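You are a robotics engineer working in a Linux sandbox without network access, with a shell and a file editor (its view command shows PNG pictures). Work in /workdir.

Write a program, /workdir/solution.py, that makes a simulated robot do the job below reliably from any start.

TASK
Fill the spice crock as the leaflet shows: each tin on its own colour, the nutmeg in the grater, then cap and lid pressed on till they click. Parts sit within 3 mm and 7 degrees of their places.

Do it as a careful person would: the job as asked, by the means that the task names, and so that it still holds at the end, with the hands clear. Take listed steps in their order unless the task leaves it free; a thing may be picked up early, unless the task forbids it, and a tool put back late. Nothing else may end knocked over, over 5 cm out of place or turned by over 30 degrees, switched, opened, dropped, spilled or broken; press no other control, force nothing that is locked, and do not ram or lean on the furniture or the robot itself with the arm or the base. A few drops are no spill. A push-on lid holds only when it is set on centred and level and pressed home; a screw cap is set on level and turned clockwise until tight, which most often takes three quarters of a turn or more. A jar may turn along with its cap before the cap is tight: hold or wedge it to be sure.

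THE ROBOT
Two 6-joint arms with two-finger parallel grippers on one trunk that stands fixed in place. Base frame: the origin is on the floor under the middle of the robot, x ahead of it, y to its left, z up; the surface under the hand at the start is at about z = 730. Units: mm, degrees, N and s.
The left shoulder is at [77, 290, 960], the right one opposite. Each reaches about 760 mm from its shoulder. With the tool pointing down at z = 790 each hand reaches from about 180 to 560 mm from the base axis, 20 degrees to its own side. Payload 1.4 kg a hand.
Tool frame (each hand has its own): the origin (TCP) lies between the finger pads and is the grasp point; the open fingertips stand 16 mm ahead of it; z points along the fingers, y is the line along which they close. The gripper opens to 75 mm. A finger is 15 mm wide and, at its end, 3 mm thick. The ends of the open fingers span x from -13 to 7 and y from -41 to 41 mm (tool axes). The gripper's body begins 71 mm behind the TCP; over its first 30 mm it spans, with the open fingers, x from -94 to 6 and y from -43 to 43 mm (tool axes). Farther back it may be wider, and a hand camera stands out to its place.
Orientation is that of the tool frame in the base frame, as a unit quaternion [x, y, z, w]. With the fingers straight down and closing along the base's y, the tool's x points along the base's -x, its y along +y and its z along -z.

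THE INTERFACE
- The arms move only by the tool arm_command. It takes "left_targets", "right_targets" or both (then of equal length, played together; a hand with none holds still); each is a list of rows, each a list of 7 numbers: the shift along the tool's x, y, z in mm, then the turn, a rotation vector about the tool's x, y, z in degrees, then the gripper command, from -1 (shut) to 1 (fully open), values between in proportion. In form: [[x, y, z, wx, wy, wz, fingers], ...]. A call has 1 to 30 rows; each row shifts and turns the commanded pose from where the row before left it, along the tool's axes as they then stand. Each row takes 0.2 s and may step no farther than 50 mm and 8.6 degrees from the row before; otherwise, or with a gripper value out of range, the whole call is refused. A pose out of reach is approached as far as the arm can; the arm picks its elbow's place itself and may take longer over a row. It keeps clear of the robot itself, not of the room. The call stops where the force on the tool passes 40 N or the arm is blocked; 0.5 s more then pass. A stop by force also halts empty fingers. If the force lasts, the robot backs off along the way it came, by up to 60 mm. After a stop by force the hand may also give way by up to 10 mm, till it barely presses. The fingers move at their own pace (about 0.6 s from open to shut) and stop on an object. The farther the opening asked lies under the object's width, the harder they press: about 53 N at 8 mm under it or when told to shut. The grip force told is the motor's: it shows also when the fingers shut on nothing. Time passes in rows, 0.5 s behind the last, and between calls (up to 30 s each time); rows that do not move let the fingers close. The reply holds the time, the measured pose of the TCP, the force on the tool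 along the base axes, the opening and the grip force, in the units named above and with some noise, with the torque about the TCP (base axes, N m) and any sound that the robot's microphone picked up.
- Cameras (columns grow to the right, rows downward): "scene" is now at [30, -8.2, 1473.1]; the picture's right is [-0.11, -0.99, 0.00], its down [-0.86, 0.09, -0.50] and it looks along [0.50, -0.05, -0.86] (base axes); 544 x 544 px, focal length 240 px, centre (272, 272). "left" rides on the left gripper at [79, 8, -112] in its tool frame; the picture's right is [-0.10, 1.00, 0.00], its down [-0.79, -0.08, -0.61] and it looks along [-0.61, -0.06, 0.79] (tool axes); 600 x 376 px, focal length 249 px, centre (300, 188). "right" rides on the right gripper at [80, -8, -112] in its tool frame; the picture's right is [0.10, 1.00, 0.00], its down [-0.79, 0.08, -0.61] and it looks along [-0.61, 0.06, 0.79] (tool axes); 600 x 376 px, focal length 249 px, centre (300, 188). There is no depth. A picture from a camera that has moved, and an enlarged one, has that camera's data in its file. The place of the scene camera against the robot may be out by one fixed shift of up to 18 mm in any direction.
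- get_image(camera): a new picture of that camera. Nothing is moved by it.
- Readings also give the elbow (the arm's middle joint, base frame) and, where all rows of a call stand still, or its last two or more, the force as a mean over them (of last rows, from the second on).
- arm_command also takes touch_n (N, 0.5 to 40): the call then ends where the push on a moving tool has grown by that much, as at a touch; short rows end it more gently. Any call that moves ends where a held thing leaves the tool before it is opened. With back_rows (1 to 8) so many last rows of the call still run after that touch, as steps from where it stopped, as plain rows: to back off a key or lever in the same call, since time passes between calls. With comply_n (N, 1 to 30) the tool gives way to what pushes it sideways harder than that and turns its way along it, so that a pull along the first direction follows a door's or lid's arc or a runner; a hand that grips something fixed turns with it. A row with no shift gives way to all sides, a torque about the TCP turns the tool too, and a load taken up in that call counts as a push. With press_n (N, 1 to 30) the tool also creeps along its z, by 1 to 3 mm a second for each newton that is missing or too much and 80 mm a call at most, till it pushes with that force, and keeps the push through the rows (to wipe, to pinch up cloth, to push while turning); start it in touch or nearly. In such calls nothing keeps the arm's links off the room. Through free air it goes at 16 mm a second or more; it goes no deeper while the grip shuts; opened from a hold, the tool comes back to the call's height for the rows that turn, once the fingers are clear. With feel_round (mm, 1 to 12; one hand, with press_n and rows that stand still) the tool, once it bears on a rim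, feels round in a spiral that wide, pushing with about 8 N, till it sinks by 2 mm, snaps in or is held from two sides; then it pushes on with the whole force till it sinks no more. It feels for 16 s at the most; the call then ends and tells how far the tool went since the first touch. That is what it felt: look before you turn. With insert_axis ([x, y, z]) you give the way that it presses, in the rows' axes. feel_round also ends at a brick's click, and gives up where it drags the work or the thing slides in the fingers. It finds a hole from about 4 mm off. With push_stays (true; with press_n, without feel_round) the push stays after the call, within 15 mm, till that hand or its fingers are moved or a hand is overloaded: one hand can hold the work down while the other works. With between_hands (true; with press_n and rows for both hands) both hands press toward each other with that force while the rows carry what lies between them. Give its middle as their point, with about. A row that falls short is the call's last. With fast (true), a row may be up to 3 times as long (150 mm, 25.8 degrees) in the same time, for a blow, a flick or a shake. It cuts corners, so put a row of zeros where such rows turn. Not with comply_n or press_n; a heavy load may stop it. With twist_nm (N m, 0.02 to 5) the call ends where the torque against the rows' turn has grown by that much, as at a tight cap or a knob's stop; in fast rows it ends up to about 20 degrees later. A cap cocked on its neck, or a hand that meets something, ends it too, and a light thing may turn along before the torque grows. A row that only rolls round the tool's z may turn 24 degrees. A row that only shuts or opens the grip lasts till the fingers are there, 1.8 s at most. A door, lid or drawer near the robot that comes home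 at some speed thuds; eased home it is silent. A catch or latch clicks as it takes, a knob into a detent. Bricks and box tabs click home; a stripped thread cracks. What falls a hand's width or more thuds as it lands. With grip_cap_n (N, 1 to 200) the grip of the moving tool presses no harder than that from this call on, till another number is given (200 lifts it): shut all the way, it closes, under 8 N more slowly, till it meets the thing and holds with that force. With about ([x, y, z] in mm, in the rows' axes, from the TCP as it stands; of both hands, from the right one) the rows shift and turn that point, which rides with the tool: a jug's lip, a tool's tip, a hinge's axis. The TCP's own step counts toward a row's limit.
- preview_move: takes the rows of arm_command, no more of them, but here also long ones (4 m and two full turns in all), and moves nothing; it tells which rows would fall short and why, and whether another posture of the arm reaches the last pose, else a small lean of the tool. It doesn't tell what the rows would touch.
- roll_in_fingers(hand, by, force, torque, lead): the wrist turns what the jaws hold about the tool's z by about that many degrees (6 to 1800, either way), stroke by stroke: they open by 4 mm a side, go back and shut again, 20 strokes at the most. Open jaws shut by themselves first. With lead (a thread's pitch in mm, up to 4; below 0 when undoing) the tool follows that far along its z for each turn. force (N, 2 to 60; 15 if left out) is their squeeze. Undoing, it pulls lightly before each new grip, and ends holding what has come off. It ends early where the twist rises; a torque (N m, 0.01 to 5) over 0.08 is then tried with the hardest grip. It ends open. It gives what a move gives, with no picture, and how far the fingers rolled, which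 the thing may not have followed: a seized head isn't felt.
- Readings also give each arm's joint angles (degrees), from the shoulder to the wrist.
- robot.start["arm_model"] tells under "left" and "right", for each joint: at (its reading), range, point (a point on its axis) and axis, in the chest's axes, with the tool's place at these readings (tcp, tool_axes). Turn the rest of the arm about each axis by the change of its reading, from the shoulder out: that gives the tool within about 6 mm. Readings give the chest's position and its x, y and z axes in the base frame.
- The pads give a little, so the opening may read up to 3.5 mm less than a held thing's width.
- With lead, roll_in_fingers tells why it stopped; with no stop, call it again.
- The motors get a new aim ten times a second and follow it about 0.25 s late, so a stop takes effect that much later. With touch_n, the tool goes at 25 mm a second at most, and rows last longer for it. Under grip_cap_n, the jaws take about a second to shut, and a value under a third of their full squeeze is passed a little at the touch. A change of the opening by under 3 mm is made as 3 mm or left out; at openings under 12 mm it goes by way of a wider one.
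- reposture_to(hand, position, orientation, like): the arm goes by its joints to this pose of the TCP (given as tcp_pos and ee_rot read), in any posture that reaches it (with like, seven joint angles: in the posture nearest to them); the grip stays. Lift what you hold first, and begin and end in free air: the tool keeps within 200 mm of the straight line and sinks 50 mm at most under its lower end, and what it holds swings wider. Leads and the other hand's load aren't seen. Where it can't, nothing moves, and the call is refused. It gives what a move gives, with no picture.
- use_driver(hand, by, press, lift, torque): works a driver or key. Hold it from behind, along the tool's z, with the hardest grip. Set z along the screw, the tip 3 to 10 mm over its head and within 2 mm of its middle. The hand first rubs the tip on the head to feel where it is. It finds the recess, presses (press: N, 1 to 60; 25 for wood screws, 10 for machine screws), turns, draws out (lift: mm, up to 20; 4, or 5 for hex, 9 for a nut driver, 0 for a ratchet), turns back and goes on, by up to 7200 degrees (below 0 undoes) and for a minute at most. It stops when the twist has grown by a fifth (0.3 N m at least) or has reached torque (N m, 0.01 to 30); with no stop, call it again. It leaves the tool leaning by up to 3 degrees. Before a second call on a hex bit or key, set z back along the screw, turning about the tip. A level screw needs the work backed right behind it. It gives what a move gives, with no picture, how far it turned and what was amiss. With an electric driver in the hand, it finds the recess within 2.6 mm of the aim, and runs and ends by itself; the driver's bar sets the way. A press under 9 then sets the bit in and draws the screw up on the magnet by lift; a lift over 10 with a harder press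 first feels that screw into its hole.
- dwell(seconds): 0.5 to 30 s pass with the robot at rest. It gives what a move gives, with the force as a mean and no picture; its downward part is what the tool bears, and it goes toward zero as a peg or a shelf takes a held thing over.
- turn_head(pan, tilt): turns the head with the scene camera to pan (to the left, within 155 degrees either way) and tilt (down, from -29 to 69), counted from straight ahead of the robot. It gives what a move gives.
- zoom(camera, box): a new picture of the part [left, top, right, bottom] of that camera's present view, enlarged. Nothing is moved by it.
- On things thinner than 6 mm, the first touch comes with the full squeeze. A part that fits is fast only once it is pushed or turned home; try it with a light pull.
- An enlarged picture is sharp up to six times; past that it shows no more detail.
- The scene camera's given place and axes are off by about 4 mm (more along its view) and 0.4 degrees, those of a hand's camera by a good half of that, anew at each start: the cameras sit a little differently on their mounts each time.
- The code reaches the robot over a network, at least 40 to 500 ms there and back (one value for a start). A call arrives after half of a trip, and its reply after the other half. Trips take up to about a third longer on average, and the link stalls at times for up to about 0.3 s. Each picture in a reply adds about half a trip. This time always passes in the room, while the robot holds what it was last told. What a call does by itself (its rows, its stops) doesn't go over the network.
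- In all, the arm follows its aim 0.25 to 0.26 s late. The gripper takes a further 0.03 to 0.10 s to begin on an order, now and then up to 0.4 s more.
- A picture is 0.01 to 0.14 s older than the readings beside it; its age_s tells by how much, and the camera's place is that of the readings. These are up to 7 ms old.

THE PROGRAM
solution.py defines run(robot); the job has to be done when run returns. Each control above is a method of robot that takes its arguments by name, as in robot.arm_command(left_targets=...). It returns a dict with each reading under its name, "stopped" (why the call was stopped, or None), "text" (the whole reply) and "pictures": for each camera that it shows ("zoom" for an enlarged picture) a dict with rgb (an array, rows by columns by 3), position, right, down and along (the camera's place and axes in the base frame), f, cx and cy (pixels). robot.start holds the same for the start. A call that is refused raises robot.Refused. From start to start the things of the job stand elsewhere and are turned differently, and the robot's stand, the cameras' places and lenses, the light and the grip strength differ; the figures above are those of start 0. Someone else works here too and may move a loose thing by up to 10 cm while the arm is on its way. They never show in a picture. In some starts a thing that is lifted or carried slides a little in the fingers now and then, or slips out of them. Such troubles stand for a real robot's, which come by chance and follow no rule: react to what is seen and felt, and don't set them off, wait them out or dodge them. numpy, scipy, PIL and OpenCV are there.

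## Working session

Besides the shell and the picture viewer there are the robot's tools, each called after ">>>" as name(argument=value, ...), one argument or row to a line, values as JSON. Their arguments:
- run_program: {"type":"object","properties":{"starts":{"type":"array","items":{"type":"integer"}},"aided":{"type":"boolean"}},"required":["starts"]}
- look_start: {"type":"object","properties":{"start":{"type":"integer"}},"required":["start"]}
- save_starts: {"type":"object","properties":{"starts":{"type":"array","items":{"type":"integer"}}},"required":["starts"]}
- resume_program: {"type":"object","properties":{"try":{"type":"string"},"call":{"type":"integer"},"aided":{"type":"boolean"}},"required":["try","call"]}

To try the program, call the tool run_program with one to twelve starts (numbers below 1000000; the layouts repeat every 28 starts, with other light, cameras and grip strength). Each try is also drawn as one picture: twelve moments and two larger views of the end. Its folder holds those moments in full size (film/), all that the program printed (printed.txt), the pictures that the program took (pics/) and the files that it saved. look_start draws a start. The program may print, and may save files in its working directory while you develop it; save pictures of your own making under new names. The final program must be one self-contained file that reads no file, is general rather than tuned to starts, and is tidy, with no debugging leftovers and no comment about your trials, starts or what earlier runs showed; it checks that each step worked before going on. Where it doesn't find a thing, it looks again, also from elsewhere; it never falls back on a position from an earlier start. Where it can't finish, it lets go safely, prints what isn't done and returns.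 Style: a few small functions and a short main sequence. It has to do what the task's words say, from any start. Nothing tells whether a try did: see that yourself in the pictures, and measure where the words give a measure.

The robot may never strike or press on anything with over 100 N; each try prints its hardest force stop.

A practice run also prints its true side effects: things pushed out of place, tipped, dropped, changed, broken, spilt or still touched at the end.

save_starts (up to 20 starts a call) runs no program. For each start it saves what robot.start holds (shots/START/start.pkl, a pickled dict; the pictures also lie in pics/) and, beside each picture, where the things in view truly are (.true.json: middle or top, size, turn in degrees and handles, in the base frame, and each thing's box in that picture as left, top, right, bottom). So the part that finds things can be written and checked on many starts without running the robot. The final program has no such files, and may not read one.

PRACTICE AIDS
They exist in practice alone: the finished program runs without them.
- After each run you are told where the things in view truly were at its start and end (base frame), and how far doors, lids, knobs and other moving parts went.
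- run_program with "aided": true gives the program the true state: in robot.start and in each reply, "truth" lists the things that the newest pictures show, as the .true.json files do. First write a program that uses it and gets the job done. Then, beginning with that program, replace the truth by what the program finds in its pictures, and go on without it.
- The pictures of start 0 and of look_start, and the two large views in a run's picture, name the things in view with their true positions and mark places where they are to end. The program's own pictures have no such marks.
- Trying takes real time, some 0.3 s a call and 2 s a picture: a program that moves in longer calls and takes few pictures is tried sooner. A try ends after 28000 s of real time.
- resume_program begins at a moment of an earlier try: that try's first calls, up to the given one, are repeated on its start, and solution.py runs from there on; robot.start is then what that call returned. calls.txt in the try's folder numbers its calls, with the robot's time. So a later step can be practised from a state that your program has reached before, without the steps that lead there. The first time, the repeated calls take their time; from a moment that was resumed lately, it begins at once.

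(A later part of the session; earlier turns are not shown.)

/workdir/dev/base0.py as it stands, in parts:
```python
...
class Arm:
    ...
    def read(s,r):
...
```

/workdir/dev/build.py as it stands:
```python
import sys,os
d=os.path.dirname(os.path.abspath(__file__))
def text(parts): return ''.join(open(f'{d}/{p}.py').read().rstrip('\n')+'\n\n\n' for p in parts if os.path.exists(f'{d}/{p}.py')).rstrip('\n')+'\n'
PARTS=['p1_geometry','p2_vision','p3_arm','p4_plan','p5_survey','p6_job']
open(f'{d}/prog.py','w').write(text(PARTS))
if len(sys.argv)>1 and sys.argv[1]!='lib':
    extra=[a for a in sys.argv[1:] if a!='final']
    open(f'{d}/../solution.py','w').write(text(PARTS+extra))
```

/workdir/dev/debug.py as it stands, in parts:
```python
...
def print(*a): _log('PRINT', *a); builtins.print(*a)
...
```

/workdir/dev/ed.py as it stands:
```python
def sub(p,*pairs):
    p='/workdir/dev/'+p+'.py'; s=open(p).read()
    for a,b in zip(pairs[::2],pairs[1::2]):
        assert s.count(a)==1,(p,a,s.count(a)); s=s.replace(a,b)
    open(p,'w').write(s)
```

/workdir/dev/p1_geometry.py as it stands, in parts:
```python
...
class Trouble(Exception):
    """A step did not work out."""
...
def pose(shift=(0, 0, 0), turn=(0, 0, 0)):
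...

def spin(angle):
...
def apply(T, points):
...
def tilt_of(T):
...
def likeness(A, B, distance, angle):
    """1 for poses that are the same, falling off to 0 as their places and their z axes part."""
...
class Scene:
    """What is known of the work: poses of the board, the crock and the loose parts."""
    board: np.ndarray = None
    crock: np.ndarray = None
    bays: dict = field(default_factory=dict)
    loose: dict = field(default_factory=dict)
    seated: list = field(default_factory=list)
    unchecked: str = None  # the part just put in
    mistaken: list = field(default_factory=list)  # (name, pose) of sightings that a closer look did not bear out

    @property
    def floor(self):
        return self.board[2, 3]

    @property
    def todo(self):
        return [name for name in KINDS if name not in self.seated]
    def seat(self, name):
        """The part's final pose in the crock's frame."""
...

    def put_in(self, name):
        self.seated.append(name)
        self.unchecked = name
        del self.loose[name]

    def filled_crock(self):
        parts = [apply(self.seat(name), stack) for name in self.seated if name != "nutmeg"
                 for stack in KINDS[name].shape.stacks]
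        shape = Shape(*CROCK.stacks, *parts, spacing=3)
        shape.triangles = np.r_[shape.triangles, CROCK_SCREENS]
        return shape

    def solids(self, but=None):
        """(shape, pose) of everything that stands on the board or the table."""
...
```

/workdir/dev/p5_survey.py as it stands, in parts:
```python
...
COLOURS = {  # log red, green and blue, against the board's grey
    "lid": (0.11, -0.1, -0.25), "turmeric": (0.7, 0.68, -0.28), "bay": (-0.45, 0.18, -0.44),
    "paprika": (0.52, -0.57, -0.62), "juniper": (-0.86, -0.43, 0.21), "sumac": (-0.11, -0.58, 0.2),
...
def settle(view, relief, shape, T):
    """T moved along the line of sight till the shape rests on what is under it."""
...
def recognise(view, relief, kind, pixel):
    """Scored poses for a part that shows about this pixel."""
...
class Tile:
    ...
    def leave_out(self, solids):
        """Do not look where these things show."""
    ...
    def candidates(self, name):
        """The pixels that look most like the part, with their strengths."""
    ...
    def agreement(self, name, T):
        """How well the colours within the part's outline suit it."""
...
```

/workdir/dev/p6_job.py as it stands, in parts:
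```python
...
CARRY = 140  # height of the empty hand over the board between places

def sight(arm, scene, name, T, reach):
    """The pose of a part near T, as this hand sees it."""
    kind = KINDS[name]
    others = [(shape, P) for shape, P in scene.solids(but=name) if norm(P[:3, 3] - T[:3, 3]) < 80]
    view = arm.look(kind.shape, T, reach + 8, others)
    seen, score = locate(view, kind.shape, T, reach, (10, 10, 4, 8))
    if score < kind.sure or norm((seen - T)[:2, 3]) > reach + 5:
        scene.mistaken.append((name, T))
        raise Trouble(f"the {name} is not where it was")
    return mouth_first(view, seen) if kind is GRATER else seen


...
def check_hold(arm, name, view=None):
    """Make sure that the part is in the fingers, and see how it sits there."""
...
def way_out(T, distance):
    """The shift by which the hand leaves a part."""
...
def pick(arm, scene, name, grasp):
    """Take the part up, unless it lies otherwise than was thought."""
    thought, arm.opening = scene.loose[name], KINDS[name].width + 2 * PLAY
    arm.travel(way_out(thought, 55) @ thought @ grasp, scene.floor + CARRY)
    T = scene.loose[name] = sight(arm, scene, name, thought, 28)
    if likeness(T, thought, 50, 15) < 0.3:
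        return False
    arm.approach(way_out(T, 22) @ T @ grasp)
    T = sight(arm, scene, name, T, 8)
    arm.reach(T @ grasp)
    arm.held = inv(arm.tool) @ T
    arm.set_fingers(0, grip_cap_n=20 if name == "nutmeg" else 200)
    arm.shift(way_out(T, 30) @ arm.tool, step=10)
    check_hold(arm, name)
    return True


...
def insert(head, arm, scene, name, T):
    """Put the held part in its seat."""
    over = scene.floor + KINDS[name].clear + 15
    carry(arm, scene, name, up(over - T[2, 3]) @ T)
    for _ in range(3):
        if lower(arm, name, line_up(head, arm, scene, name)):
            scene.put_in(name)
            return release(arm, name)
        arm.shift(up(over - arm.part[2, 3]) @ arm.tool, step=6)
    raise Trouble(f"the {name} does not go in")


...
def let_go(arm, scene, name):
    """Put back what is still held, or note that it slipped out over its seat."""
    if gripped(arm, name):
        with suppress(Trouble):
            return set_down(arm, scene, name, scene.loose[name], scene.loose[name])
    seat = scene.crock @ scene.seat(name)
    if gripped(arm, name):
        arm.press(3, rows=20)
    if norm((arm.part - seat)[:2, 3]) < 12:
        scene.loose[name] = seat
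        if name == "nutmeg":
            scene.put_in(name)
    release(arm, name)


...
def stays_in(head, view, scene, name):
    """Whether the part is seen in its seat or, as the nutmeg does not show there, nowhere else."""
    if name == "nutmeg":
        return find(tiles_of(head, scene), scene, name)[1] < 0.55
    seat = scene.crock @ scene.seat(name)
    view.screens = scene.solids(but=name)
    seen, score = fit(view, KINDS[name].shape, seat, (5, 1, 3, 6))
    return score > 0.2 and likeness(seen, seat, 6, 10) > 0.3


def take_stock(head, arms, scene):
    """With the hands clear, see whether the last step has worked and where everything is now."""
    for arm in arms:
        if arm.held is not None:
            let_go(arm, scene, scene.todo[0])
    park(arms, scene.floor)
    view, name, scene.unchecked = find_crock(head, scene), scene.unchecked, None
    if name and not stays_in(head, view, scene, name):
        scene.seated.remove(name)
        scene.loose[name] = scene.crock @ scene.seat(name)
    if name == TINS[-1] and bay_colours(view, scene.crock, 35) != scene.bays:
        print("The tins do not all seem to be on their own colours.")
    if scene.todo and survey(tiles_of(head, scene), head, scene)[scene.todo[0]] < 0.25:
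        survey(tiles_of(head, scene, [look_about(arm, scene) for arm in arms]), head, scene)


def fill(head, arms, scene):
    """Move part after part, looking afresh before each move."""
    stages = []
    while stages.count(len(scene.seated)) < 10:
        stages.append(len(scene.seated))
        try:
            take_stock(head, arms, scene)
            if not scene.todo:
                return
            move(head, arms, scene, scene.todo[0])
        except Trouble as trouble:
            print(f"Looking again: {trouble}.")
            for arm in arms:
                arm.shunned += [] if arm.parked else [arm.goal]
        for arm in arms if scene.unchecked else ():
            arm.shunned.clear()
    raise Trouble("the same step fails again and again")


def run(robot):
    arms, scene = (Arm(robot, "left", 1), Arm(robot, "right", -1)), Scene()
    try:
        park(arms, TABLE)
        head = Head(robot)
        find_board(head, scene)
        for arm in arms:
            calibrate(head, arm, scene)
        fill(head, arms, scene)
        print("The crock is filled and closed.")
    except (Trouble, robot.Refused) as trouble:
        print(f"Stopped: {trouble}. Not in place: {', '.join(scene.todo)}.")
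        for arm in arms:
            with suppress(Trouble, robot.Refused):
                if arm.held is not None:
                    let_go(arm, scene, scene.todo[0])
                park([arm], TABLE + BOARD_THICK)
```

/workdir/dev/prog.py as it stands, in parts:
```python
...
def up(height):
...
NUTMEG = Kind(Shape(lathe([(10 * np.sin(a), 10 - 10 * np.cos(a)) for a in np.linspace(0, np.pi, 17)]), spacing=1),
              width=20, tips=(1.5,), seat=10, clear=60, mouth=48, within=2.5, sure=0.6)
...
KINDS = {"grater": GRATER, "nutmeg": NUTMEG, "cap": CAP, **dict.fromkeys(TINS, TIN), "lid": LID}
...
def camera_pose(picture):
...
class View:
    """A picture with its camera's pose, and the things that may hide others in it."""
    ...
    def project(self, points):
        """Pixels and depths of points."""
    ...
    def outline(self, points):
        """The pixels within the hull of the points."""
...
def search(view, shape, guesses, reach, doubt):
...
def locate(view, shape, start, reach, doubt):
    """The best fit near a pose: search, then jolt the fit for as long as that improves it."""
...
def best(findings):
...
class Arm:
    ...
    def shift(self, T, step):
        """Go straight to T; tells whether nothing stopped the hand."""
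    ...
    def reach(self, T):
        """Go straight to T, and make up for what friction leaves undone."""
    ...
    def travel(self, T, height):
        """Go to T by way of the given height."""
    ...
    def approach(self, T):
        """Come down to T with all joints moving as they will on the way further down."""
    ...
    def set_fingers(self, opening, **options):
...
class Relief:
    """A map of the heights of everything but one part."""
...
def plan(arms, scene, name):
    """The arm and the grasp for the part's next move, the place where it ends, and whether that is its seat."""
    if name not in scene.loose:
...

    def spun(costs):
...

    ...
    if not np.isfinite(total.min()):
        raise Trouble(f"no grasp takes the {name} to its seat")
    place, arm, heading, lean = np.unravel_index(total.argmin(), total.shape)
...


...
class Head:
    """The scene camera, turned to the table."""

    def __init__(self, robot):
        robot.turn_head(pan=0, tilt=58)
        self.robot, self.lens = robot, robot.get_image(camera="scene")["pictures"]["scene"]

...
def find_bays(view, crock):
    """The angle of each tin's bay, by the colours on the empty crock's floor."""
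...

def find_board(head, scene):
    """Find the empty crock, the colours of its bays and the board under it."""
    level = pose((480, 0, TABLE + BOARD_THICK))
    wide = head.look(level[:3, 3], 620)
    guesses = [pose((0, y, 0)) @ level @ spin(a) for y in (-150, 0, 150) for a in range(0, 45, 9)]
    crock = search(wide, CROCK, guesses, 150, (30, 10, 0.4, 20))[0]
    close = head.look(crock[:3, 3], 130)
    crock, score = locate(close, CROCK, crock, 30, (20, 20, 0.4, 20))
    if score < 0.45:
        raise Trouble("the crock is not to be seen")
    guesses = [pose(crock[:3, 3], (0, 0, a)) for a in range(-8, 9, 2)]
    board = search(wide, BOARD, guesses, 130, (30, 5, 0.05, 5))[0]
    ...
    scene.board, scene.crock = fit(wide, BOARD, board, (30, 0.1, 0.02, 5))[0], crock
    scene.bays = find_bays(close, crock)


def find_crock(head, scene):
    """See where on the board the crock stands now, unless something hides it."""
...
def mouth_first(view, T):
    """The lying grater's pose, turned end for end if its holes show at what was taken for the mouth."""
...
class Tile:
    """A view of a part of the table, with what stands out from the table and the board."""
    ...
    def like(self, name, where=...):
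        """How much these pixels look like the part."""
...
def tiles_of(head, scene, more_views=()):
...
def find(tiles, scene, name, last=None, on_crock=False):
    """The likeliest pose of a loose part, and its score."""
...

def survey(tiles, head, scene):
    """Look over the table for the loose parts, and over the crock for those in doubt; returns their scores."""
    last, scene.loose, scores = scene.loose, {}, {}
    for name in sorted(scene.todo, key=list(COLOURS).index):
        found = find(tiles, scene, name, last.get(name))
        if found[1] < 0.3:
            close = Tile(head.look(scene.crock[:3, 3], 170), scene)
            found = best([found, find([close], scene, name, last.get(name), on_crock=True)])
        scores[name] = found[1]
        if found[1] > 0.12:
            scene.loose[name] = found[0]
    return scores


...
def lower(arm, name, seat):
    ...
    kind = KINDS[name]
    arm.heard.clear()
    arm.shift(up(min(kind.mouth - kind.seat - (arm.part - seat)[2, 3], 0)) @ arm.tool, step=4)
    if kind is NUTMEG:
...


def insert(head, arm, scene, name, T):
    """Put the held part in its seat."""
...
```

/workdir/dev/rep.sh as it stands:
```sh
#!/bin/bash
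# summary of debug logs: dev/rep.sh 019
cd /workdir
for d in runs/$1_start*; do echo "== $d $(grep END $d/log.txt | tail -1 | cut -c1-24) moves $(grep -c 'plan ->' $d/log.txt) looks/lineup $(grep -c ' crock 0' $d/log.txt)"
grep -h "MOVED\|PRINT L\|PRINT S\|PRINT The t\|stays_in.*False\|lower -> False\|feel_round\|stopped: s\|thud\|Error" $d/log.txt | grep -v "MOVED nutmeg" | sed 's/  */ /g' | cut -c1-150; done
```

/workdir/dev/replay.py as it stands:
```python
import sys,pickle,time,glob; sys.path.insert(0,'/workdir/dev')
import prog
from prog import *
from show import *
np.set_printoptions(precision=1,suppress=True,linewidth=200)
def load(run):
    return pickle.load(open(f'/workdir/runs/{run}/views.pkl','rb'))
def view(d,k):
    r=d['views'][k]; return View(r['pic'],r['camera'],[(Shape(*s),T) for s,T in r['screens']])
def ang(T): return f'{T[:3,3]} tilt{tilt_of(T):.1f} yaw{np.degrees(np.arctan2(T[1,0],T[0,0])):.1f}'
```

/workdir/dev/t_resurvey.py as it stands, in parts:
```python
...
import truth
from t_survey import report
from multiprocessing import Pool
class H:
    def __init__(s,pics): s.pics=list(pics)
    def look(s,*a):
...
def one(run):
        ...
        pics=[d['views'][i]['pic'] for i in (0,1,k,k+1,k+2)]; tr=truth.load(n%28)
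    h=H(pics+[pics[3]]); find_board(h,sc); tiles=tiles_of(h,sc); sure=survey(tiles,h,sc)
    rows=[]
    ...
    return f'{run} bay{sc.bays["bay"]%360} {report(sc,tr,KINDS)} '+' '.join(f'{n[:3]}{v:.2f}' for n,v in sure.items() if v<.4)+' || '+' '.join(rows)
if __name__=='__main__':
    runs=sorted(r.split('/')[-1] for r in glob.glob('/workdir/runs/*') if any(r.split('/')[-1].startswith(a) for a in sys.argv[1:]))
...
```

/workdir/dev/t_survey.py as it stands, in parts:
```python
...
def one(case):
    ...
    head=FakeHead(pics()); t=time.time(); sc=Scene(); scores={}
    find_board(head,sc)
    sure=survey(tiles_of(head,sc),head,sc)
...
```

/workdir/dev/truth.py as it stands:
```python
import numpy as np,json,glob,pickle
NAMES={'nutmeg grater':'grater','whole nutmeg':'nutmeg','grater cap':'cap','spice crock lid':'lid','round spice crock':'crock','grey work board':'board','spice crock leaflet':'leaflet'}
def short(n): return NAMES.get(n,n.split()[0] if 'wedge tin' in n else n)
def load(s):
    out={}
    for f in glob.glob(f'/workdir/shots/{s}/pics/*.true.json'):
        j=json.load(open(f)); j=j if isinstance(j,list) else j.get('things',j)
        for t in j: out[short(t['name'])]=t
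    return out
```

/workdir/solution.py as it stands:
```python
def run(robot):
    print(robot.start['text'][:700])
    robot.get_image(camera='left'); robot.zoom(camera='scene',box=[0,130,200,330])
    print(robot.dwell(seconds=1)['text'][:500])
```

```bash
cd /workdir/dev; python3 - <<'E'
from ed import sub
sub('p2_vision','''        self.colours = np.log(self.rgb.astype(np.float32) + 10)
''','''        self.colours = 0.75 * np.log((self.rgb + np.float32(15)) / (np.float32(335) - self.rgb))  # highlights undone
''')
E
python3 build.py lib; cat > /tmp/col3.py <<'E'
import sys; sys.path.insert(0,'/workdir/dev')
from replay import *
import truth
from PIL import Image
R=pickle.load(open('/tmp/first.pkl','rb')); C={}; ims=[]
for run,pics,board,crock,bays,loose,sure in R:
    sc=Scene(board,crock); tr=truth.load(int(run.split('start')[1])%28)
    ts=[Tile(View(p,camera_pose(p)),sc) for p in pics[2:]]
    for name in KINDS:
        T=loose[name]
        if name=='nutmeg' and 'nutmeg' in tr:
            P=pose(np.array(tr[name]['centre'])-(0,0,10)+crock[:3,3]-np.r_[tr['crock']['centre'][:2],742])
            if norm((P-T)[:3,3])>15: T=P
        t=min(ts,key=lambda t:abs(t.view.project(T[:3,3])[0]/t.view.size-.5).max())
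        p=apply(T,KINDS[name].shape.corners); core=t.view.outline(p.mean(0)+(p-p.mean(0))*(.45 if name=='nutmeg' else .8))
        if tilt_of(T)<10: C.setdefault(name,[]).append(np.median(t.colours[core],0))
        if name=='nutmeg':
            c=t.view.project(apply(T,(0,0,10)))[0].round().astype(int); im=np.pad(t.view.rgb,((30,30),(30,30),(0,0)))[c[1]:c[1]+60,c[0]:c[0]+60]
            im=cv2.resize(im,None,fx=3.3,fy=3.3,interpolation=cv2.INTER_CUBIC); cv2.putText(im,f'{run[-2:]} {sure[name]:.2f}',(2,14),0,.5,(0,255,0)); ims.append(im)
np.set_printoptions(precision=2)
for n,c in C.items(): print(n,np.mean(c,0),np.std(c,0))
Image.fromarray(np.vstack([np.hstack(ims[i:i+7]) for i in range(0,28,7)])).save('/tmp/g.png')
E
python3 /tmp/col3.py
```

```text
grater [-0.5  -0.43 -0.47] [0.12 0.09 0.12]
nutmeg [-0.28 -0.53 -0.85] [0.14 0.13 0.13]
cap [1.11 1.01 0.01] [0.1  0.12 0.11]
turmeric [ 0.97  0.83 -0.26] [0.08 0.08 0.09]
bay [-0.4   0.21 -0.37] [0.07 0.08 0.06]
ginger [1.07 1.06 1.01] [0.1  0.09 0.09]
paprika [ 0.65 -0.51 -0.55] [0.1  0.1  0.11]
cloves [ 0.06 -0.23 -0.46] [0.09 0.09 0.11]
juniper [-0.7  -0.3   0.31] [0.11 0.09 0.07]
mace [ 0.88  0.08 -0.57] [0.08 0.06 0.07]
sumac [-0.09 -0.49  0.24] [0.07 0.09 0.07]
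lid [-0.01 -0.24 -0.42] [0.05 0.08 0.1 ]
```

View /tmp/g.png

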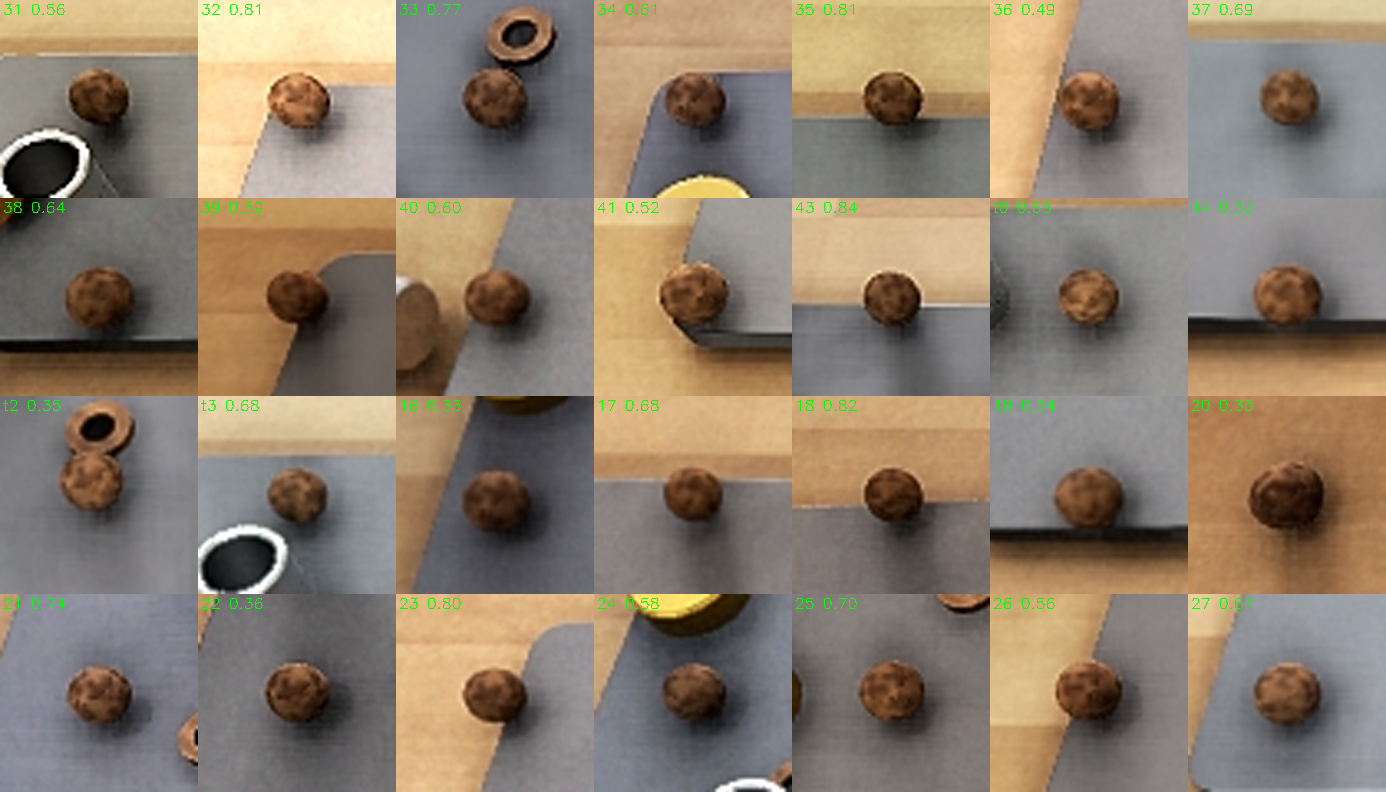

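```bash
cd /workdir/dev; python3 - <<'E'
from ed import sub
import re
s=open('p5_survey.py').read()
a=s.index('    "lid": (0.11'); b=s.index('SHINY')
s=s[:a]+'''    "lid": (0.04, -0.18, -0.35), "turmeric": (0.97, 0.83, -0.26), "bay": (-0.4, 0.21, -0.37),
    "paprika": (0.65, -0.51, -0.55), "juniper": (-0.7, -0.3, 0.31), "sumac": (-0.09, -0.49, 0.24),
    "mace": (0.88, 0.08, -0.57), "ginger": (1.0, 1.0, 0.95), "cloves": (0.06, -0.23, -0.46),
    "cap": (1.0, 0.9, 0), "grater": (0, 0, 0), "nutmeg": (-0.25, -0.5, -0.82)}
'''+s[b:]
open('p5_survey.py','w').write(s)
E
python3 build.py lib; cat > /tmp/nut.py <<'E'
import sys; sys.path.insert(0,'/workdir/dev')
from replay import *
import truth
from multiprocessing import Pool
R=pickle.load(open('/tmp/first.pkl','rb'))
def one(r):
    run,pics,board,crock,bays,loose,sure=r
    sc=Scene(board,crock,bays,dict(loose)); tr=truth.load(int(run.split('start')[1])%28)
    ts=[Tile(View(p,camera_pose(p)),sc) for p in pics[2:]]
    P=loose['nutmeg']
    if 'nutmeg' in tr: P=pose(np.array(tr['nutmeg']['centre'])-(0,0,10)+crock[:3,3]-np.r_[tr['crock']['centre'][:2],742])
    relief=Relief(replace(sc,loose={}),but='nutmeg',margin=1); out=''
    for on in (0,1):
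        for t in ts: t.leave_out([] if on else sc.solids(but='nutmeg'))
        spots=sorted((s for t in (ts[1:2] if on else ts) for s in t.candidates('nutmeg')),key=lambda s:-s[0])[:24]
        F=[]
        for k,(w,t,px) in enumerate(spots):
            for T,s in recognise(t.view,relief,NUTMEG,px):
                T=settle(t.view,relief,NUTMEG.shape,T); a=t.agreement('nutmeg',T); F.append((s*a,s,a,k,T))
        good=[f for f in F if norm((f[4]-P)[:3,3])<14]; bad=[f for f in F if norm((f[4]-P)[:3,3])>=14]
        for L in ((bad,) if on else (good,bad)):
            f=max(L,key=lambda f:f[0],default=None)
            out+=' | '+(f'{f[0]:.2f}={f[1]:.2f}*{f[2]:.2f} #{f[3]} '+(f'{f[4][:2,3].round()}' if L is bad else '') if f else 'none')
    return run+out
if __name__=='__main__':
    with Pool(2) as p:
        for r in p.imap(one,R): print(r)
E
OMP_NUM_THREADS=1 python3 /tmp/nut.py
```

```text
017_start31 | 0.66=0.66*1.00 #0  | 0.26=0.26*0.98 #19 [351. 422.] | 0.30=0.36*0.84 #10 [430.   7.]
017_start32 | 0.81=0.81*1.00 #0  | 0.25=0.25*1.00 #16 [649. 113.] | 0.31=0.35*0.88 #22 [569. 103.]
017_start33 | 0.77=0.77*1.00 #0  | 0.33=0.53*0.62 #0 [524. 341.] | 0.34=0.35*0.97 #11 [ 369. -250.]
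017_start34 | 0.60=0.60*1.00 #0  | 0.32=0.51*0.63 #15 [447. 368.] | 0.30=0.31*0.94 #2 [ 358. -179.]
017_start35 | 0.81=0.81*1.00 #0  | 0.33=0.53*0.62 #7 [472. 406.] | 0.30=0.39*0.78 #6 [ 332. -151.]
017_start36 | 0.47=0.47*1.00 #0  | 0.23=0.23*1.00 #12 [362. 174.] | 0.32=0.39*0.83 #8 [505. -53.]
017_start37 | 0.70=0.70*1.00 #1  | 0.39=0.50*0.78 #4 [491. 420.] | 0.34=0.39*0.87 #7 [431.  81.]
017_start38 | 0.64=0.64*1.00 #0  | 0.31=0.48*0.64 #5 [456. 376.] | 0.41=0.43*0.97 #6 [ 397. -177.]
017_start39 | 0.58=0.58*1.00 #0  | 0.20=0.20*1.00 #7 [ 357. -342.] | 0.38=0.38*1.00 #15 [502. 111.]
017_start40 | 0.69=0.70*0.98 #0  | 0.27=0.51*0.52 #7 [476. 411.] | 0.29=0.32*0.92 #7 [511.  98.]
017_start41 | 0.50=0.50*1.00 #14  | 0.25=0.26*0.96 #14 [367. 355.] | 0.40=0.40*1.00 #2 [ 396. -231.]
017_start43 | 0.84=0.84*1.00 #1  | 0.30=0.30*1.00 #16 [378. 436.] | 0.33=0.33*1.00 #0 [ 353. -134.]
018_start0 | 0.65=0.65*1.00 #0  | 0.38=0.56*0.68 #1 [465. 365.] | 0.30=0.31*0.96 #1 [ 411. -183.]
018_start14 | 0.50=0.50*1.00 #0  | 0.32=0.50*0.64 #13 [532. 441.] | 0.33=0.33*1.00 #2 [ 483. -162.]
018_start2 | 0.51=0.51*1.00 #0  | 0.20=0.24*0.83 #6 [ 364. -258.] | 0.31=0.32*0.95 #4 [ 430. -222.]
018_start3 | 0.68=0.68*1.00 #0  | 0.38=0.58*0.65 #1 [485. 366.] | 0.21=0.37*0.56 #4 [460.   6.]
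019_start16 | 0.40=0.43*0.93 #0  | 0.31=0.50*0.63 #4 [483. 369.] | 0.27=0.33*0.81 #2 [ 307. -256.]
019_start17 | 0.67=0.67*1.00 #0  | 0.31=0.51*0.61 #8 [469. 408.] | 0.34=0.34*1.00 #20 [500.  94.]
019_start18 | 0.83=0.83*1.00 #1  | 0.25=0.25*1.00 #12 [378. 421.] | 0.34=0.35*0.96 #5 [ 457. -139.]
019_start19 | 0.58=0.58*0.99 #0  | 0.31=0.48*0.64 #9 [514. 413.] | 0.45=0.45*1.00 #2 [468.  93.]
019_start20 | 0.58=0.64*0.91 #0  | 0.31=0.56*0.55 #15 [468. 366.] | 0.38=0.39*0.98 #14 [420.  52.]
019_start21 | 0.74=0.74*1.00 #0  | 0.24=0.55*0.43 #18 [449. 392.] | 0.33=0.38*0.88 #9 [486.  77.]
019_start22 | 0.39=0.41*0.95 #0  | 0.26=0.26*1.00 #8 [399. 435.] | 0.29=0.38*0.76 #18 [473. -85.]
019_start23 | 0.80=0.80*1.00 #0  | 0.34=0.52*0.66 #7 [458. 425.] | 0.29=0.35*0.85 #7 [390.  79.]
019_start24 | 0.62=0.62*1.00 #0  | 0.23=0.23*1.00 #20 [ 362. -225.] | 0.39=0.39*1.00 #2 [507. 153.]
019_start25 | 0.70=0.70*1.00 #0  | 0.32=0.55*0.58 #4 [475. 365.] | 0.33=0.38*0.87 #4 [415.  42.]
019_start26 | 0.60=0.60*1.00 #0  | 0.26=0.26*1.00 #19 [ 298. -252.] | 0.30=0.31*0.95 #2 [ 421. -138.]
019_start27 | 0.67=0.67*1.00 #0  | 0.36=0.52*0.69 #3 [471. 361.] | 0.27=0.34*0.79 #7 [ 422. -196.]
```

```bash
cd /workdir/dev; python3 - <<'E'
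from ed import sub
sub('p5_survey','''        core = view.outline(points.mean(0) + (points - points.mean(0)) * (0.45 if kind is NUTMEG else 0.9))
''','''        heart, core, near, far = (view.outline(points.mean(0) + (points - points.mean(0)) * k) for k in (0.6, 0.9, 1.2, 1.7))
''','''            return suits * np.clip(1.6 + 0.6 * np.percentile(self.colours[core], 20), 0.3, 1)
''','''            alone, even = 1 - self.like(name, far & ~near).mean(), 1.6 - 2.5 * self.colours[heart].mean(1).std()
            return suits * alone * np.clip(even, 0.3, 1)
''')
E
python3 build.py lib; OMP_NUM_THREADS=1 python3 /tmp/nut.py
```

```text
017_start31 | 0.62=0.66*0.93 #0  | 0.17=0.25*0.67 #13 [ 361. -292.] | 0.26=0.56*0.46 #17 [459. -20.]
017_start32 | 0.76=0.81*0.93 #0  | 0.17=0.25*0.69 #16 [649. 113.] | 0.27=0.44*0.60 #18 [491.   9.]
017_start33 | 0.71=0.77*0.92 #0  | 0.15=0.25*0.60 #11 [ 406. -196.] | 0.21=0.31*0.68 #9 [556.  25.]
017_start34 | 0.58=0.60*0.97 #0  | 0.18=0.25*0.71 #13 [ 367. -407.] | 0.22=0.29*0.76 #1 [ 383. -144.]
017_start35 | 0.79=0.81*0.98 #0  | 0.19=0.26*0.75 #15 [ 463. -448.] | 0.21=0.28*0.77 #14 [ 354. -243.]
017_start36 | 0.46=0.47*0.98 #0  | 0.14=0.26*0.54 #6 [ 355. -365.] | 0.20=0.39*0.52 #8 [505. -53.]
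017_start37 | 0.69=0.70*0.98 #1  | 0.13=0.50*0.27 #4 [491. 420.] | 0.25=0.42*0.58 #14 [481.  35.]
017_start38 | 0.62=0.64*0.97 #0  | 0.14=0.26*0.54 #22 [ 649. -160.] | 0.23=0.43*0.55 #6 [ 397. -177.]
017_start39 | 0.57=0.58*0.98 #0  | 0.16=0.25*0.63 #12 [351. 197.] | 0.30=0.38*0.80 #15 [502. 111.]
017_start40 | 0.58=0.70*0.83 #0  | 0.15=0.51*0.30 #7 [477. 411.] | 0.23=0.39*0.59 #4 [432.  95.]
017_start41 | 0.47=0.50*0.94 #0  | 0.19=0.30*0.62 #15 [ 598. -172.] | 0.21=0.39*0.53 #2 [ 396. -231.]
017_start43 | 0.82=0.84*0.97 #1  | 0.16=0.30*0.53 #16 [378. 435.] | 0.21=0.39*0.52 #14 [441.  51.]
018_start0 | 0.65=0.65*0.99 #0  | 0.17=0.33*0.51 #23 [ 586. -410.] | 0.20=0.30*0.65 #10 [ 441. -233.]
018_start14 | 0.42=0.50*0.84 #0  | 0.19=0.30*0.64 #6 [ 414. -264.] | 0.25=0.35*0.70 #7 [565. 127.]
018_start2 | 0.45=0.51*0.89 #0  | 0.15=0.32*0.46 #23 [ 581. -151.] | 0.27=0.43*0.64 #16 [438. -29.]
018_start3 | 0.66=0.68*0.98 #0  | 0.17=0.26*0.65 #9 [ 657. -171.] | 0.19=0.37*0.50 #4 [460.   6.]
019_start16 | 0.35=0.43*0.82 #0  | 0.14=0.24*0.57 #13 [371. 433.] | 0.20=0.39*0.53 #17 [469. -64.]
019_start17 | 0.65=0.67*0.97 #0  | 0.17=0.23*0.72 #18 [ 351. -356.] | 0.24=0.34*0.71 #20 [500.  94.]
019_start18 | 0.80=0.83*0.96 #1  | 0.19=0.31*0.60 #14 [ 398. -227.] | 0.26=0.35*0.75 #5 [ 457. -139.]
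019_start19 | 0.53=0.58*0.91 #0  | 0.16=0.25*0.65 #20 [ 403. -356.] | 0.30=0.45*0.67 #2 [468.  93.]
019_start20 | 0.47=0.64*0.73 #0  | 0.22=0.31*0.72 #4 [591. -91.] | 0.28=0.36*0.77 #1 [ 437. -194.]
019_start21 | 0.72=0.74*0.97 #0  | 0.15=0.23*0.62 #7 [ 347. -360.] | 0.25=0.37*0.69 #12 [ 443. -161.]
019_start22 | 0.30=0.41*0.74 #0  | 0.18=0.26*0.69 #8 [399. 435.] | 0.25=0.39*0.64 #15 [453. -40.]
019_start23 | 0.67=0.80*0.84 #0  | 0.19=0.29*0.67 #17 [ 356. -236.] | 0.20=0.40*0.49 #21 [396.  80.]
019_start24 | 0.51=0.62*0.83 #0  | 0.20=0.31*0.63 #16 [ 668. -197.] | 0.30=0.39*0.77 #2 [507. 153.]
019_start25 | 0.69=0.70*0.98 #0  | 0.13=0.18*0.72 #17 [364.  37.] | 0.19=0.38*0.50 #11 [451. -86.]
019_start26 | 0.49=0.60*0.83 #0  | 0.18=0.28*0.63 #17 [ 363. -265.] | 0.23=0.34*0.68 #16 [ 467. -177.]
019_start27 | 0.66=0.67*0.99 #0  | 0.18=0.32*0.56 #23 [ 355. -313.] | 0.18=0.29*0.64 #13 [426.   9.]
```

```bash
cd /workdir; for s in 19 20 22; do echo == $s; grep -B4 -A7 "TROUBLE the grater is not" runs/019_start$s/log.txt | grep -v "crock 0\|^--" | sed 's/survey.*| grater/survey grater/' | cut -c1-170; done; dev/rep.sh 019 | grep -v "no grasp"
```

```text
== 19
survey grater 0.54 [595.3 473.4 757.4] tilt9.1 yaw0.6 | nutmeg 0.54 [418.2 450.8 755.2] tilt0.0 yaw0.4
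plan -> grater left lean 38 pick q[19 27 40 41  2 -4] s485 put [514.7  31.9 761.8] q[-27  45  77  68  -9  15] s403 final True
[38 #23] pick left grater
  v15 grater 0.08 [570.  467.3 747.3] tilt11.3 yaw-2.6 moved [-25.3  -6.1 -10.1  -0.5   2.3  -3.1]
  TROUBLE the grater is not where it was
PRINT Looking again: the grater is not where it was.
survey -> v18 grater 0.65 [576.5 382.4 755.5] tilt0.6 yaw0.2
plan -> grater left lean 26 pick q[10 36 58 46 -2 10] s453 put [514.7  31.9 761.8] q[-29  37  58  45   0   5] s452 final True
[81 #31] pick left grater
  v21 grater 0.52 [573.7 376.9 750.1] tilt2.2 yaw0.5 moved [-2.8 -5.5 -5.4 -0.3  2.1  0.4]
== 20
plan -> grater left lean 26 pick q[20 56 95 60 -5 21] s350 put [470.2 -13.9 758.5] q[-36  39  61  45  -1  10] s444 final True
[42 #23] pick left grater
  v15 grater 0.55 [443.6 418.  744.6] tilt2.6 yaw0.2 moved [ -4.8 -14.1  -7.3  -0.9   2.5   0.1]
  v16 grater 0.13 [442.  429.9 738.4] tilt9.2 yaw-2.6 moved [-1.6 11.9 -6.2  8.5  1.9 -3.3]
  TROUBLE the grater is not where it was
PRINT Looking again: the grater is not where it was.
survey -> v19 grater 0.62 [444.5 364.2 752.1] tilt0.8 yaw1.4 | nutmeg 0.32
plan -> grater left lean 26 pick q[  7  53  88  43  21 -59] s370 put [470.2 -13.9 758.5] q[-36  39  61  45  -1  10] s444 final True
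[82 #33] pick left grater
  v22 grater 0.54 [435.5 361.9 750.4] tilt3.5 yaw2.6 moved [-9.  -2.3 -1.7  2.4  1.7  1.2]
== 22
plan -> grater left lean 32 pick q[ 14  37  59  47   2 -10] s450 put [499.9 -13.4 758.1] q[-34  42  69  57 -14  18] s426 final True
[37 #24] pick left grater
  v16 grater 0.55 [592.6 439.8 750.1] tilt3.7 yaw1.0 moved [ 1.7  8.6 -3.3  3.6 -3.4  1. ]
  v17 grater 0.08 [581.2 430.3 748.2] tilt7.1 yaw1.5 moved [-11.4  -9.5  -1.8   0.6 -10.8   0.5]
  TROUBLE the grater is not where it was
PRINT Looking again: the grater is not where it was.
survey -> v20 grater 0.59 [543.1 413.8 751.8] tilt0.7 yaw2.5 | nutmeg 0.38
plan -> grater left lean 26 pick q[ 17  42  67  38 -24  56] s430 put [499.9 -13.3 758.1] q[-36  39  61  49  -6   8] s444 final True
[90 #35] pick left grater
  v24 grater 0.49 [546.3 420.6 747.2] tilt2.7 yaw0.2 moved [ 3.1  6.8 -4.6  2.1  0.  -2.3]
== runs/019_start16 END 995.6 real 2140.5552 moves 17 looks/lineup 79
PRINT Looking again: the nutmeg is not where it was.
PRINT Looking again: the nutmeg is not where it was.
PRINT Looking again: the nutmeg is not where it was.
== runs/019_start17 END 936.8 real 1936.0533 moves 14 looks/lineup 76
== runs/019_start18 END 905.8 real 1872.2158 moves 14 looks/lineup 72
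 CMD 256 {'press_n': 6, 'feel_round': 4} stopped: stopped in row 12 (right hand): it sank and bears again, or is held from two sides; the commanded po
== runs/019_start19 END 987.4 real 2118.7629 moves 16 looks/lineup 75
PRINT Looking again: the grater is not where it was.
PRINT The tins do not all seem to be on their own colours.
== runs/019_start20 END 1096.1 real 2089.101 moves 17 looks/lineup 79
PRINT Looking again: the grater is not where it was.
== runs/019_start21 END 734.8 real 1564.0095 moves 12 looks/lineup 68
== runs/019_start22 END 977.4 real 2053.4661 moves 15 looks/lineup 77
PRINT Looking again: the grater is not where it was.
== runs/019_start23 END 854.7 real 1778.4663 moves 15 looks/lineup 72
== runs/019_start24 END 751.4 real 1613.1160 moves 13 looks/lineup 68
== runs/019_start25 END 856.7 real 1811.5317 moves 14 looks/lineup 72
== runs/019_start26 END 482.3 real 1223.6585 moves 10 looks/lineup 46
 MOVED lid [476.0, 210.0, 775.0] [494.0, 188.0, 775.0] 0
PRINT Looking again: the left arm falls short.
PRINT Looking again: the left arm falls short.
 CMD 172 {'press_n': 6, 'feel_round': 4} stopped: stopped in row 12 (left hand): it sank and bears again, or is held from two sides; the commanded pos
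PRINT Stopped: the same step fails again and again. Not in place: nutmeg, cap, turmeric, bay, ginger, paprika, cloves, juniper, mace, sumac, lid.
== runs/019_start27 END 808.9 real 1750.9637 moves 14 looks/lineup 70
```

```bash
cd /workdir/dev; python3 - <<'E'
from ed import sub
sub('p1_geometry','''    unchecked: str = None  # the part just put in
''','''    placed: str = None  # the part that was let go over its seat but has not been seen in it yet
''','''    def put_in(self, name):
        self.seated.append(name)
        self.unchecked = name
        del self.loose[name]

''','''    def put_in(self, name):
        self.placed, self.loose[name] = name, self.crock @ self.seat(name)

    def confirm(self):
        self.seated.append(self.placed)
        self.loose.pop(self.placed, None)
        self.placed = None

''','''for name in self.seated if name != "nutmeg"
''','''for name in {*self.seated, self.placed} - {"nutmeg", None}
''')
sub('p5_survey','1.6 - 2.5 * self.colours[heart]','1.9 - 3 * self.colours[heart]',
'''    def __init__(self, robot):
        robot.turn_head(pan=0, tilt=58)
''','''    def __init__(self, robot, pan, tilt):
        robot.turn_head(pan=pan, tilt=tilt)
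''',
'''def find_board(head, scene):
    """Find the empty crock, the colours of its bays and the board under it."""
    level = pose((480, 0, TABLE + BOARD_THICK))
    wide = head.look(level[:3, 3], 620)
    guesses = [pose((0, y, 0)) @ level @ spin(a) for y in (-150, 0, 150) for a in range(0, 45, 9)]
    crock = search(wide, CROCK, guesses, 150, (30, 10, 0.4, 20))[0]
    close = head.look(crock[:3, 3], 130)
    crock, score = locate(close, CROCK, crock, 30, (20, 20, 0.4, 20))
    if score < 0.45:
        raise Trouble("the crock is not to be seen")
''','''def find_work(robot, scene):
    """Turn the head till it sees the empty crock; find its bays and the board under it. Returns the head."""
    level = pose((480, 0, TABLE + BOARD_THICK))
    guesses = [pose((0, y, 0)) @ level @ spin(a) for y in (-150, 0, 150) for a in range(0, 45, 9)]
    for pan, tilt in ((0, 58), (8, 52), (-8, 64)):
        head = Head(robot, pan, tilt)
        wide = head.look(level[:3, 3], 620)
        crock = search(wide, CROCK, guesses, 150, (30, 10, 0.4, 20))[0]
        close = head.look(crock[:3, 3], 130)
        crock, score = locate(close, CROCK, crock, 30, (20, 20, 0.4, 20))
        if score > 0.45:
            break
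    else:
        raise Trouble("the crock is not to be seen")
''','''    scene.bays = find_bays(close, crock)
''','''    scene.bays = find_bays(close, crock)
    return head
''',
'''def survey(tiles, head, scene):
    """Look over the table for the loose parts, and over the crock for those in doubt; returns their scores."""
    last, scene.loose, scores = scene.loose, {}, {}
    for name in sorted(scene.todo, key=list(COLOURS).index):
        found = find(tiles, scene, name, last.get(name))
        if found[1] < 0.3:
            close = Tile(head.look(scene.crock[:3, 3], 170), scene)
            found = best([found, find([close], scene, name, last.get(name), on_crock=True)])
        scores[name] = found[1]
        if found[1] > 0.12:
            scene.loose[name] = found[0]
    return scores''','''def seek(tiles, head, scene, name, last=None):
    """Look for a part on the table and, if in doubt, on the crock and the other parts."""
    found = find(tiles, scene, name, last)
    if found[1] < 0.3:
        T, score = find([Tile(head.look(scene.crock[:3, 3], 170), scene)], scene, name, last, on_crock=True)
        found = best([found, (T, 0.75 * score)])
    return found


def survey(tiles, head, scene):
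    """Find all the loose parts anew; returns their scores."""
    last, scene.loose, scores = scene.loose, {}, {}
    for name in sorted(scene.todo, key=list(COLOURS).index):
        T, scores[name] = seek(tiles, head, scene, name, last.get(name))
        if scores[name] > 0.12:
            scene.loose[name] = T
    return scores''')
sub('p6_job','''def sight(arm, scene, name, T, reach):
    """The pose of a part near T, as this hand sees it."""
    kind = KINDS[name]
''','''def sight(arm, scene, name, reach):
    """Correct a loose part's pose by a look from this hand; tells whether it lies about as was thought."""
    kind, T = KINDS[name], scene.loose[name]
''','''    return mouth_first(view, seen) if kind is GRATER else seen
''','''    scene.loose[name] = mouth_first(view, seen) if kind is GRATER else seen
    return likeness(scene.loose[name], T, 50, 15) > 0.3
''','''    thought, arm.opening = scene.loose[name], KINDS[name].width + 2 * PLAY
    arm.travel(way_out(thought, 55) @ thought @ grasp, scene.floor + CARRY)
    T = scene.loose[name] = sight(arm, scene, name, thought, 28)
    if likeness(T, thought, 50, 15) < 0.3:
        return False
    arm.approach(way_out(T, 22) @ T @ grasp)
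    T = sight(arm, scene, name, T, 8)
    arm.reach(T @ grasp)
    arm.held = inv(arm.tool) @ T
    arm.set_fingers(0, grip_cap_n=20 if name == "nutmeg" else 200)
    arm.shift(way_out(T, 30) @ arm.tool, step=10)
    check_hold(arm, name)
    return True
''','''    T, arm.opening = scene.loose[name], KINDS[name].width + 2 * PLAY
    arm.travel(way_out(T, 55) @ T @ grasp, scene.floor + CARRY)
    if not sight(arm, scene, name, reach=28):
        return False
    T = scene.loose[name]
    arm.approach(way_out(T, 22) @ T @ grasp)
    if not sight(arm, scene, name, reach=8):
        return False
    T = scene.loose[name]
    arm.reach(T @ grasp)
    arm.held, scene.placed = inv(arm.tool) @ T, None
    arm.set_fingers(0, grip_cap_n=20 if name == "nutmeg" else 200)
    arm.shift(way_out(T, 30) @ arm.tool, step=10)
    check_hold(arm, name)
    return True
''','''        scene.loose[name] = seat
        if name == "nutmeg":
            scene.put_in(name)
''','''        scene.put_in(name)
        scene.placed = None if KINDS[name].clicks and "snap" not in arm.heard else name
''',
'''        return find(tiles_of(head, scene), scene, name)[1] < 0.55
''','''        return seek(tiles_of(head, scene), head, scene, name)[1] < 0.3
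''',
'''    view, name, scene.unchecked = find_crock(head, scene), scene.unchecked, None
    if name and not stays_in(head, view, scene, name):
        scene.seated.remove(name)
        scene.loose[name] = scene.crock @ scene.seat(name)
    if name == TINS[-1] and bay_colours(view, scene.crock, 35) != scene.bays:
        print("The tins do not all seem to be on their own colours.")
''','''    view = find_crock(head, scene)
    if scene.placed and stays_in(head, view, scene, scene.placed):
        scene.confirm()
        for arm in arms:
            arm.shunned.clear()
''','''        for arm in arms if scene.unchecked else ():
            arm.shunned.clear()
''','',
'''        head = Head(robot)
        find_board(head, scene)
''','''        head = find_work(robot, scene)
''')
E
sed -n '/^def let_go/,/^# ---/p' p6_job.py
```

```text
def let_go(arm, scene, name):
    """Put back what is still held, or note that it slipped out over its seat."""
    if gripped(arm, name):
        with suppress(Trouble):
            return set_down(arm, scene, name, scene.loose[name], scene.loose[name])
    seat = scene.crock @ scene.seat(name)
    if gripped(arm, name):
        arm.press(3, rows=20)
    if norm((arm.part - seat)[:2, 3]) < 12:
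        scene.put_in(name)
        scene.placed = None if KINDS[name].clicks and "snap" not in arm.heard else name
    release(arm, name)


# ---------------------------------------------------------------- the job
```

```bash
cd /workdir/dev; python3 - <<'E'
from ed import sub
sub('p6_job','''    arm.heard.clear()
    arm.shift(up(min''','''    arm.shift(up(min''','''    arm.held, scene.placed = inv(arm.tool) @ T, None
''','''    arm.held, arm.heard, scene.placed = inv(arm.tool) @ T, [], None
''','''        scene.put_in(name)
        scene.placed = None if KINDS[name].clicks and "snap" not in arm.heard else name
''','''        scene.put_in(name)
    if KINDS[name].clicks and "snap" not in arm.heard:
        scene.placed = None
''')
sub('p4_plan','''        raise Trouble(f"no grasp takes''','''        scene.mistaken.append((name, scene.loose[name]))
        raise Trouble(f"no grasp takes''')
for f in ('t_survey','t_resurvey'):
    s=open(f+'.py').read().replace('find_board(head,sc)','prog.Head=lambda *a:head; find_work(None,sc)').replace('find_board(h,sc)','prog.Head=lambda *a:h; find_work(None,sc)'); open(f+'.py','w').write(s)
E
python3 build.py debug; OMP_NUM_THREADS=1 python3 t_resurvey.py 017 018 019 2>&1 | cut -c1-200
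```

```text
017_start31 bay0 []  || 
017_start32 bay0 []  || 
017_start33 bay0 []  || 
017_start34 bay0 []  || 
017_start35 bay315 []  || 
017_start36 bay315 ['(ginger [ 521. -454.])']  || 
017_start37 bay0 ['(nutmeg [564. 357.])']  || 
017_start38 bay0 []  || 
017_start39 bay0 []  || 
017_start40 bay315 []  || 
017_start41 bay315 []  || 
017_start43 bay0 ['grater [-2.4 -0.1  1. ] dt7/0 dy0']  || 
018_start0 bay0 []  || 
018_start14 bay315 []  || 
018_start2 bay315 []  || 
018_start3 bay0 []  || 
019_start16 bay0 [] nut0.35 || 
019_start17 bay0 ['(nutmeg [561. 414.])']  || 
019_start18 bay0 []  || 
019_start19 bay0 ['grater [-4.7 -2.6  1.5] dt9/0 dy0', '(cap [609. 304.])']  || 
019_start20 bay0 []  || 
019_start21 bay0 []  || 
019_start22 bay0 ['grater [-2.5 -1.3  1.3] dt8/0 dy0'] nut0.33 || 
019_start23 bay0 []  || 
019_start24 bay315 []  || 
019_start25 bay0 []  || 
019_start26 bay0 []  || 
019_start27 bay0 []  || 
```

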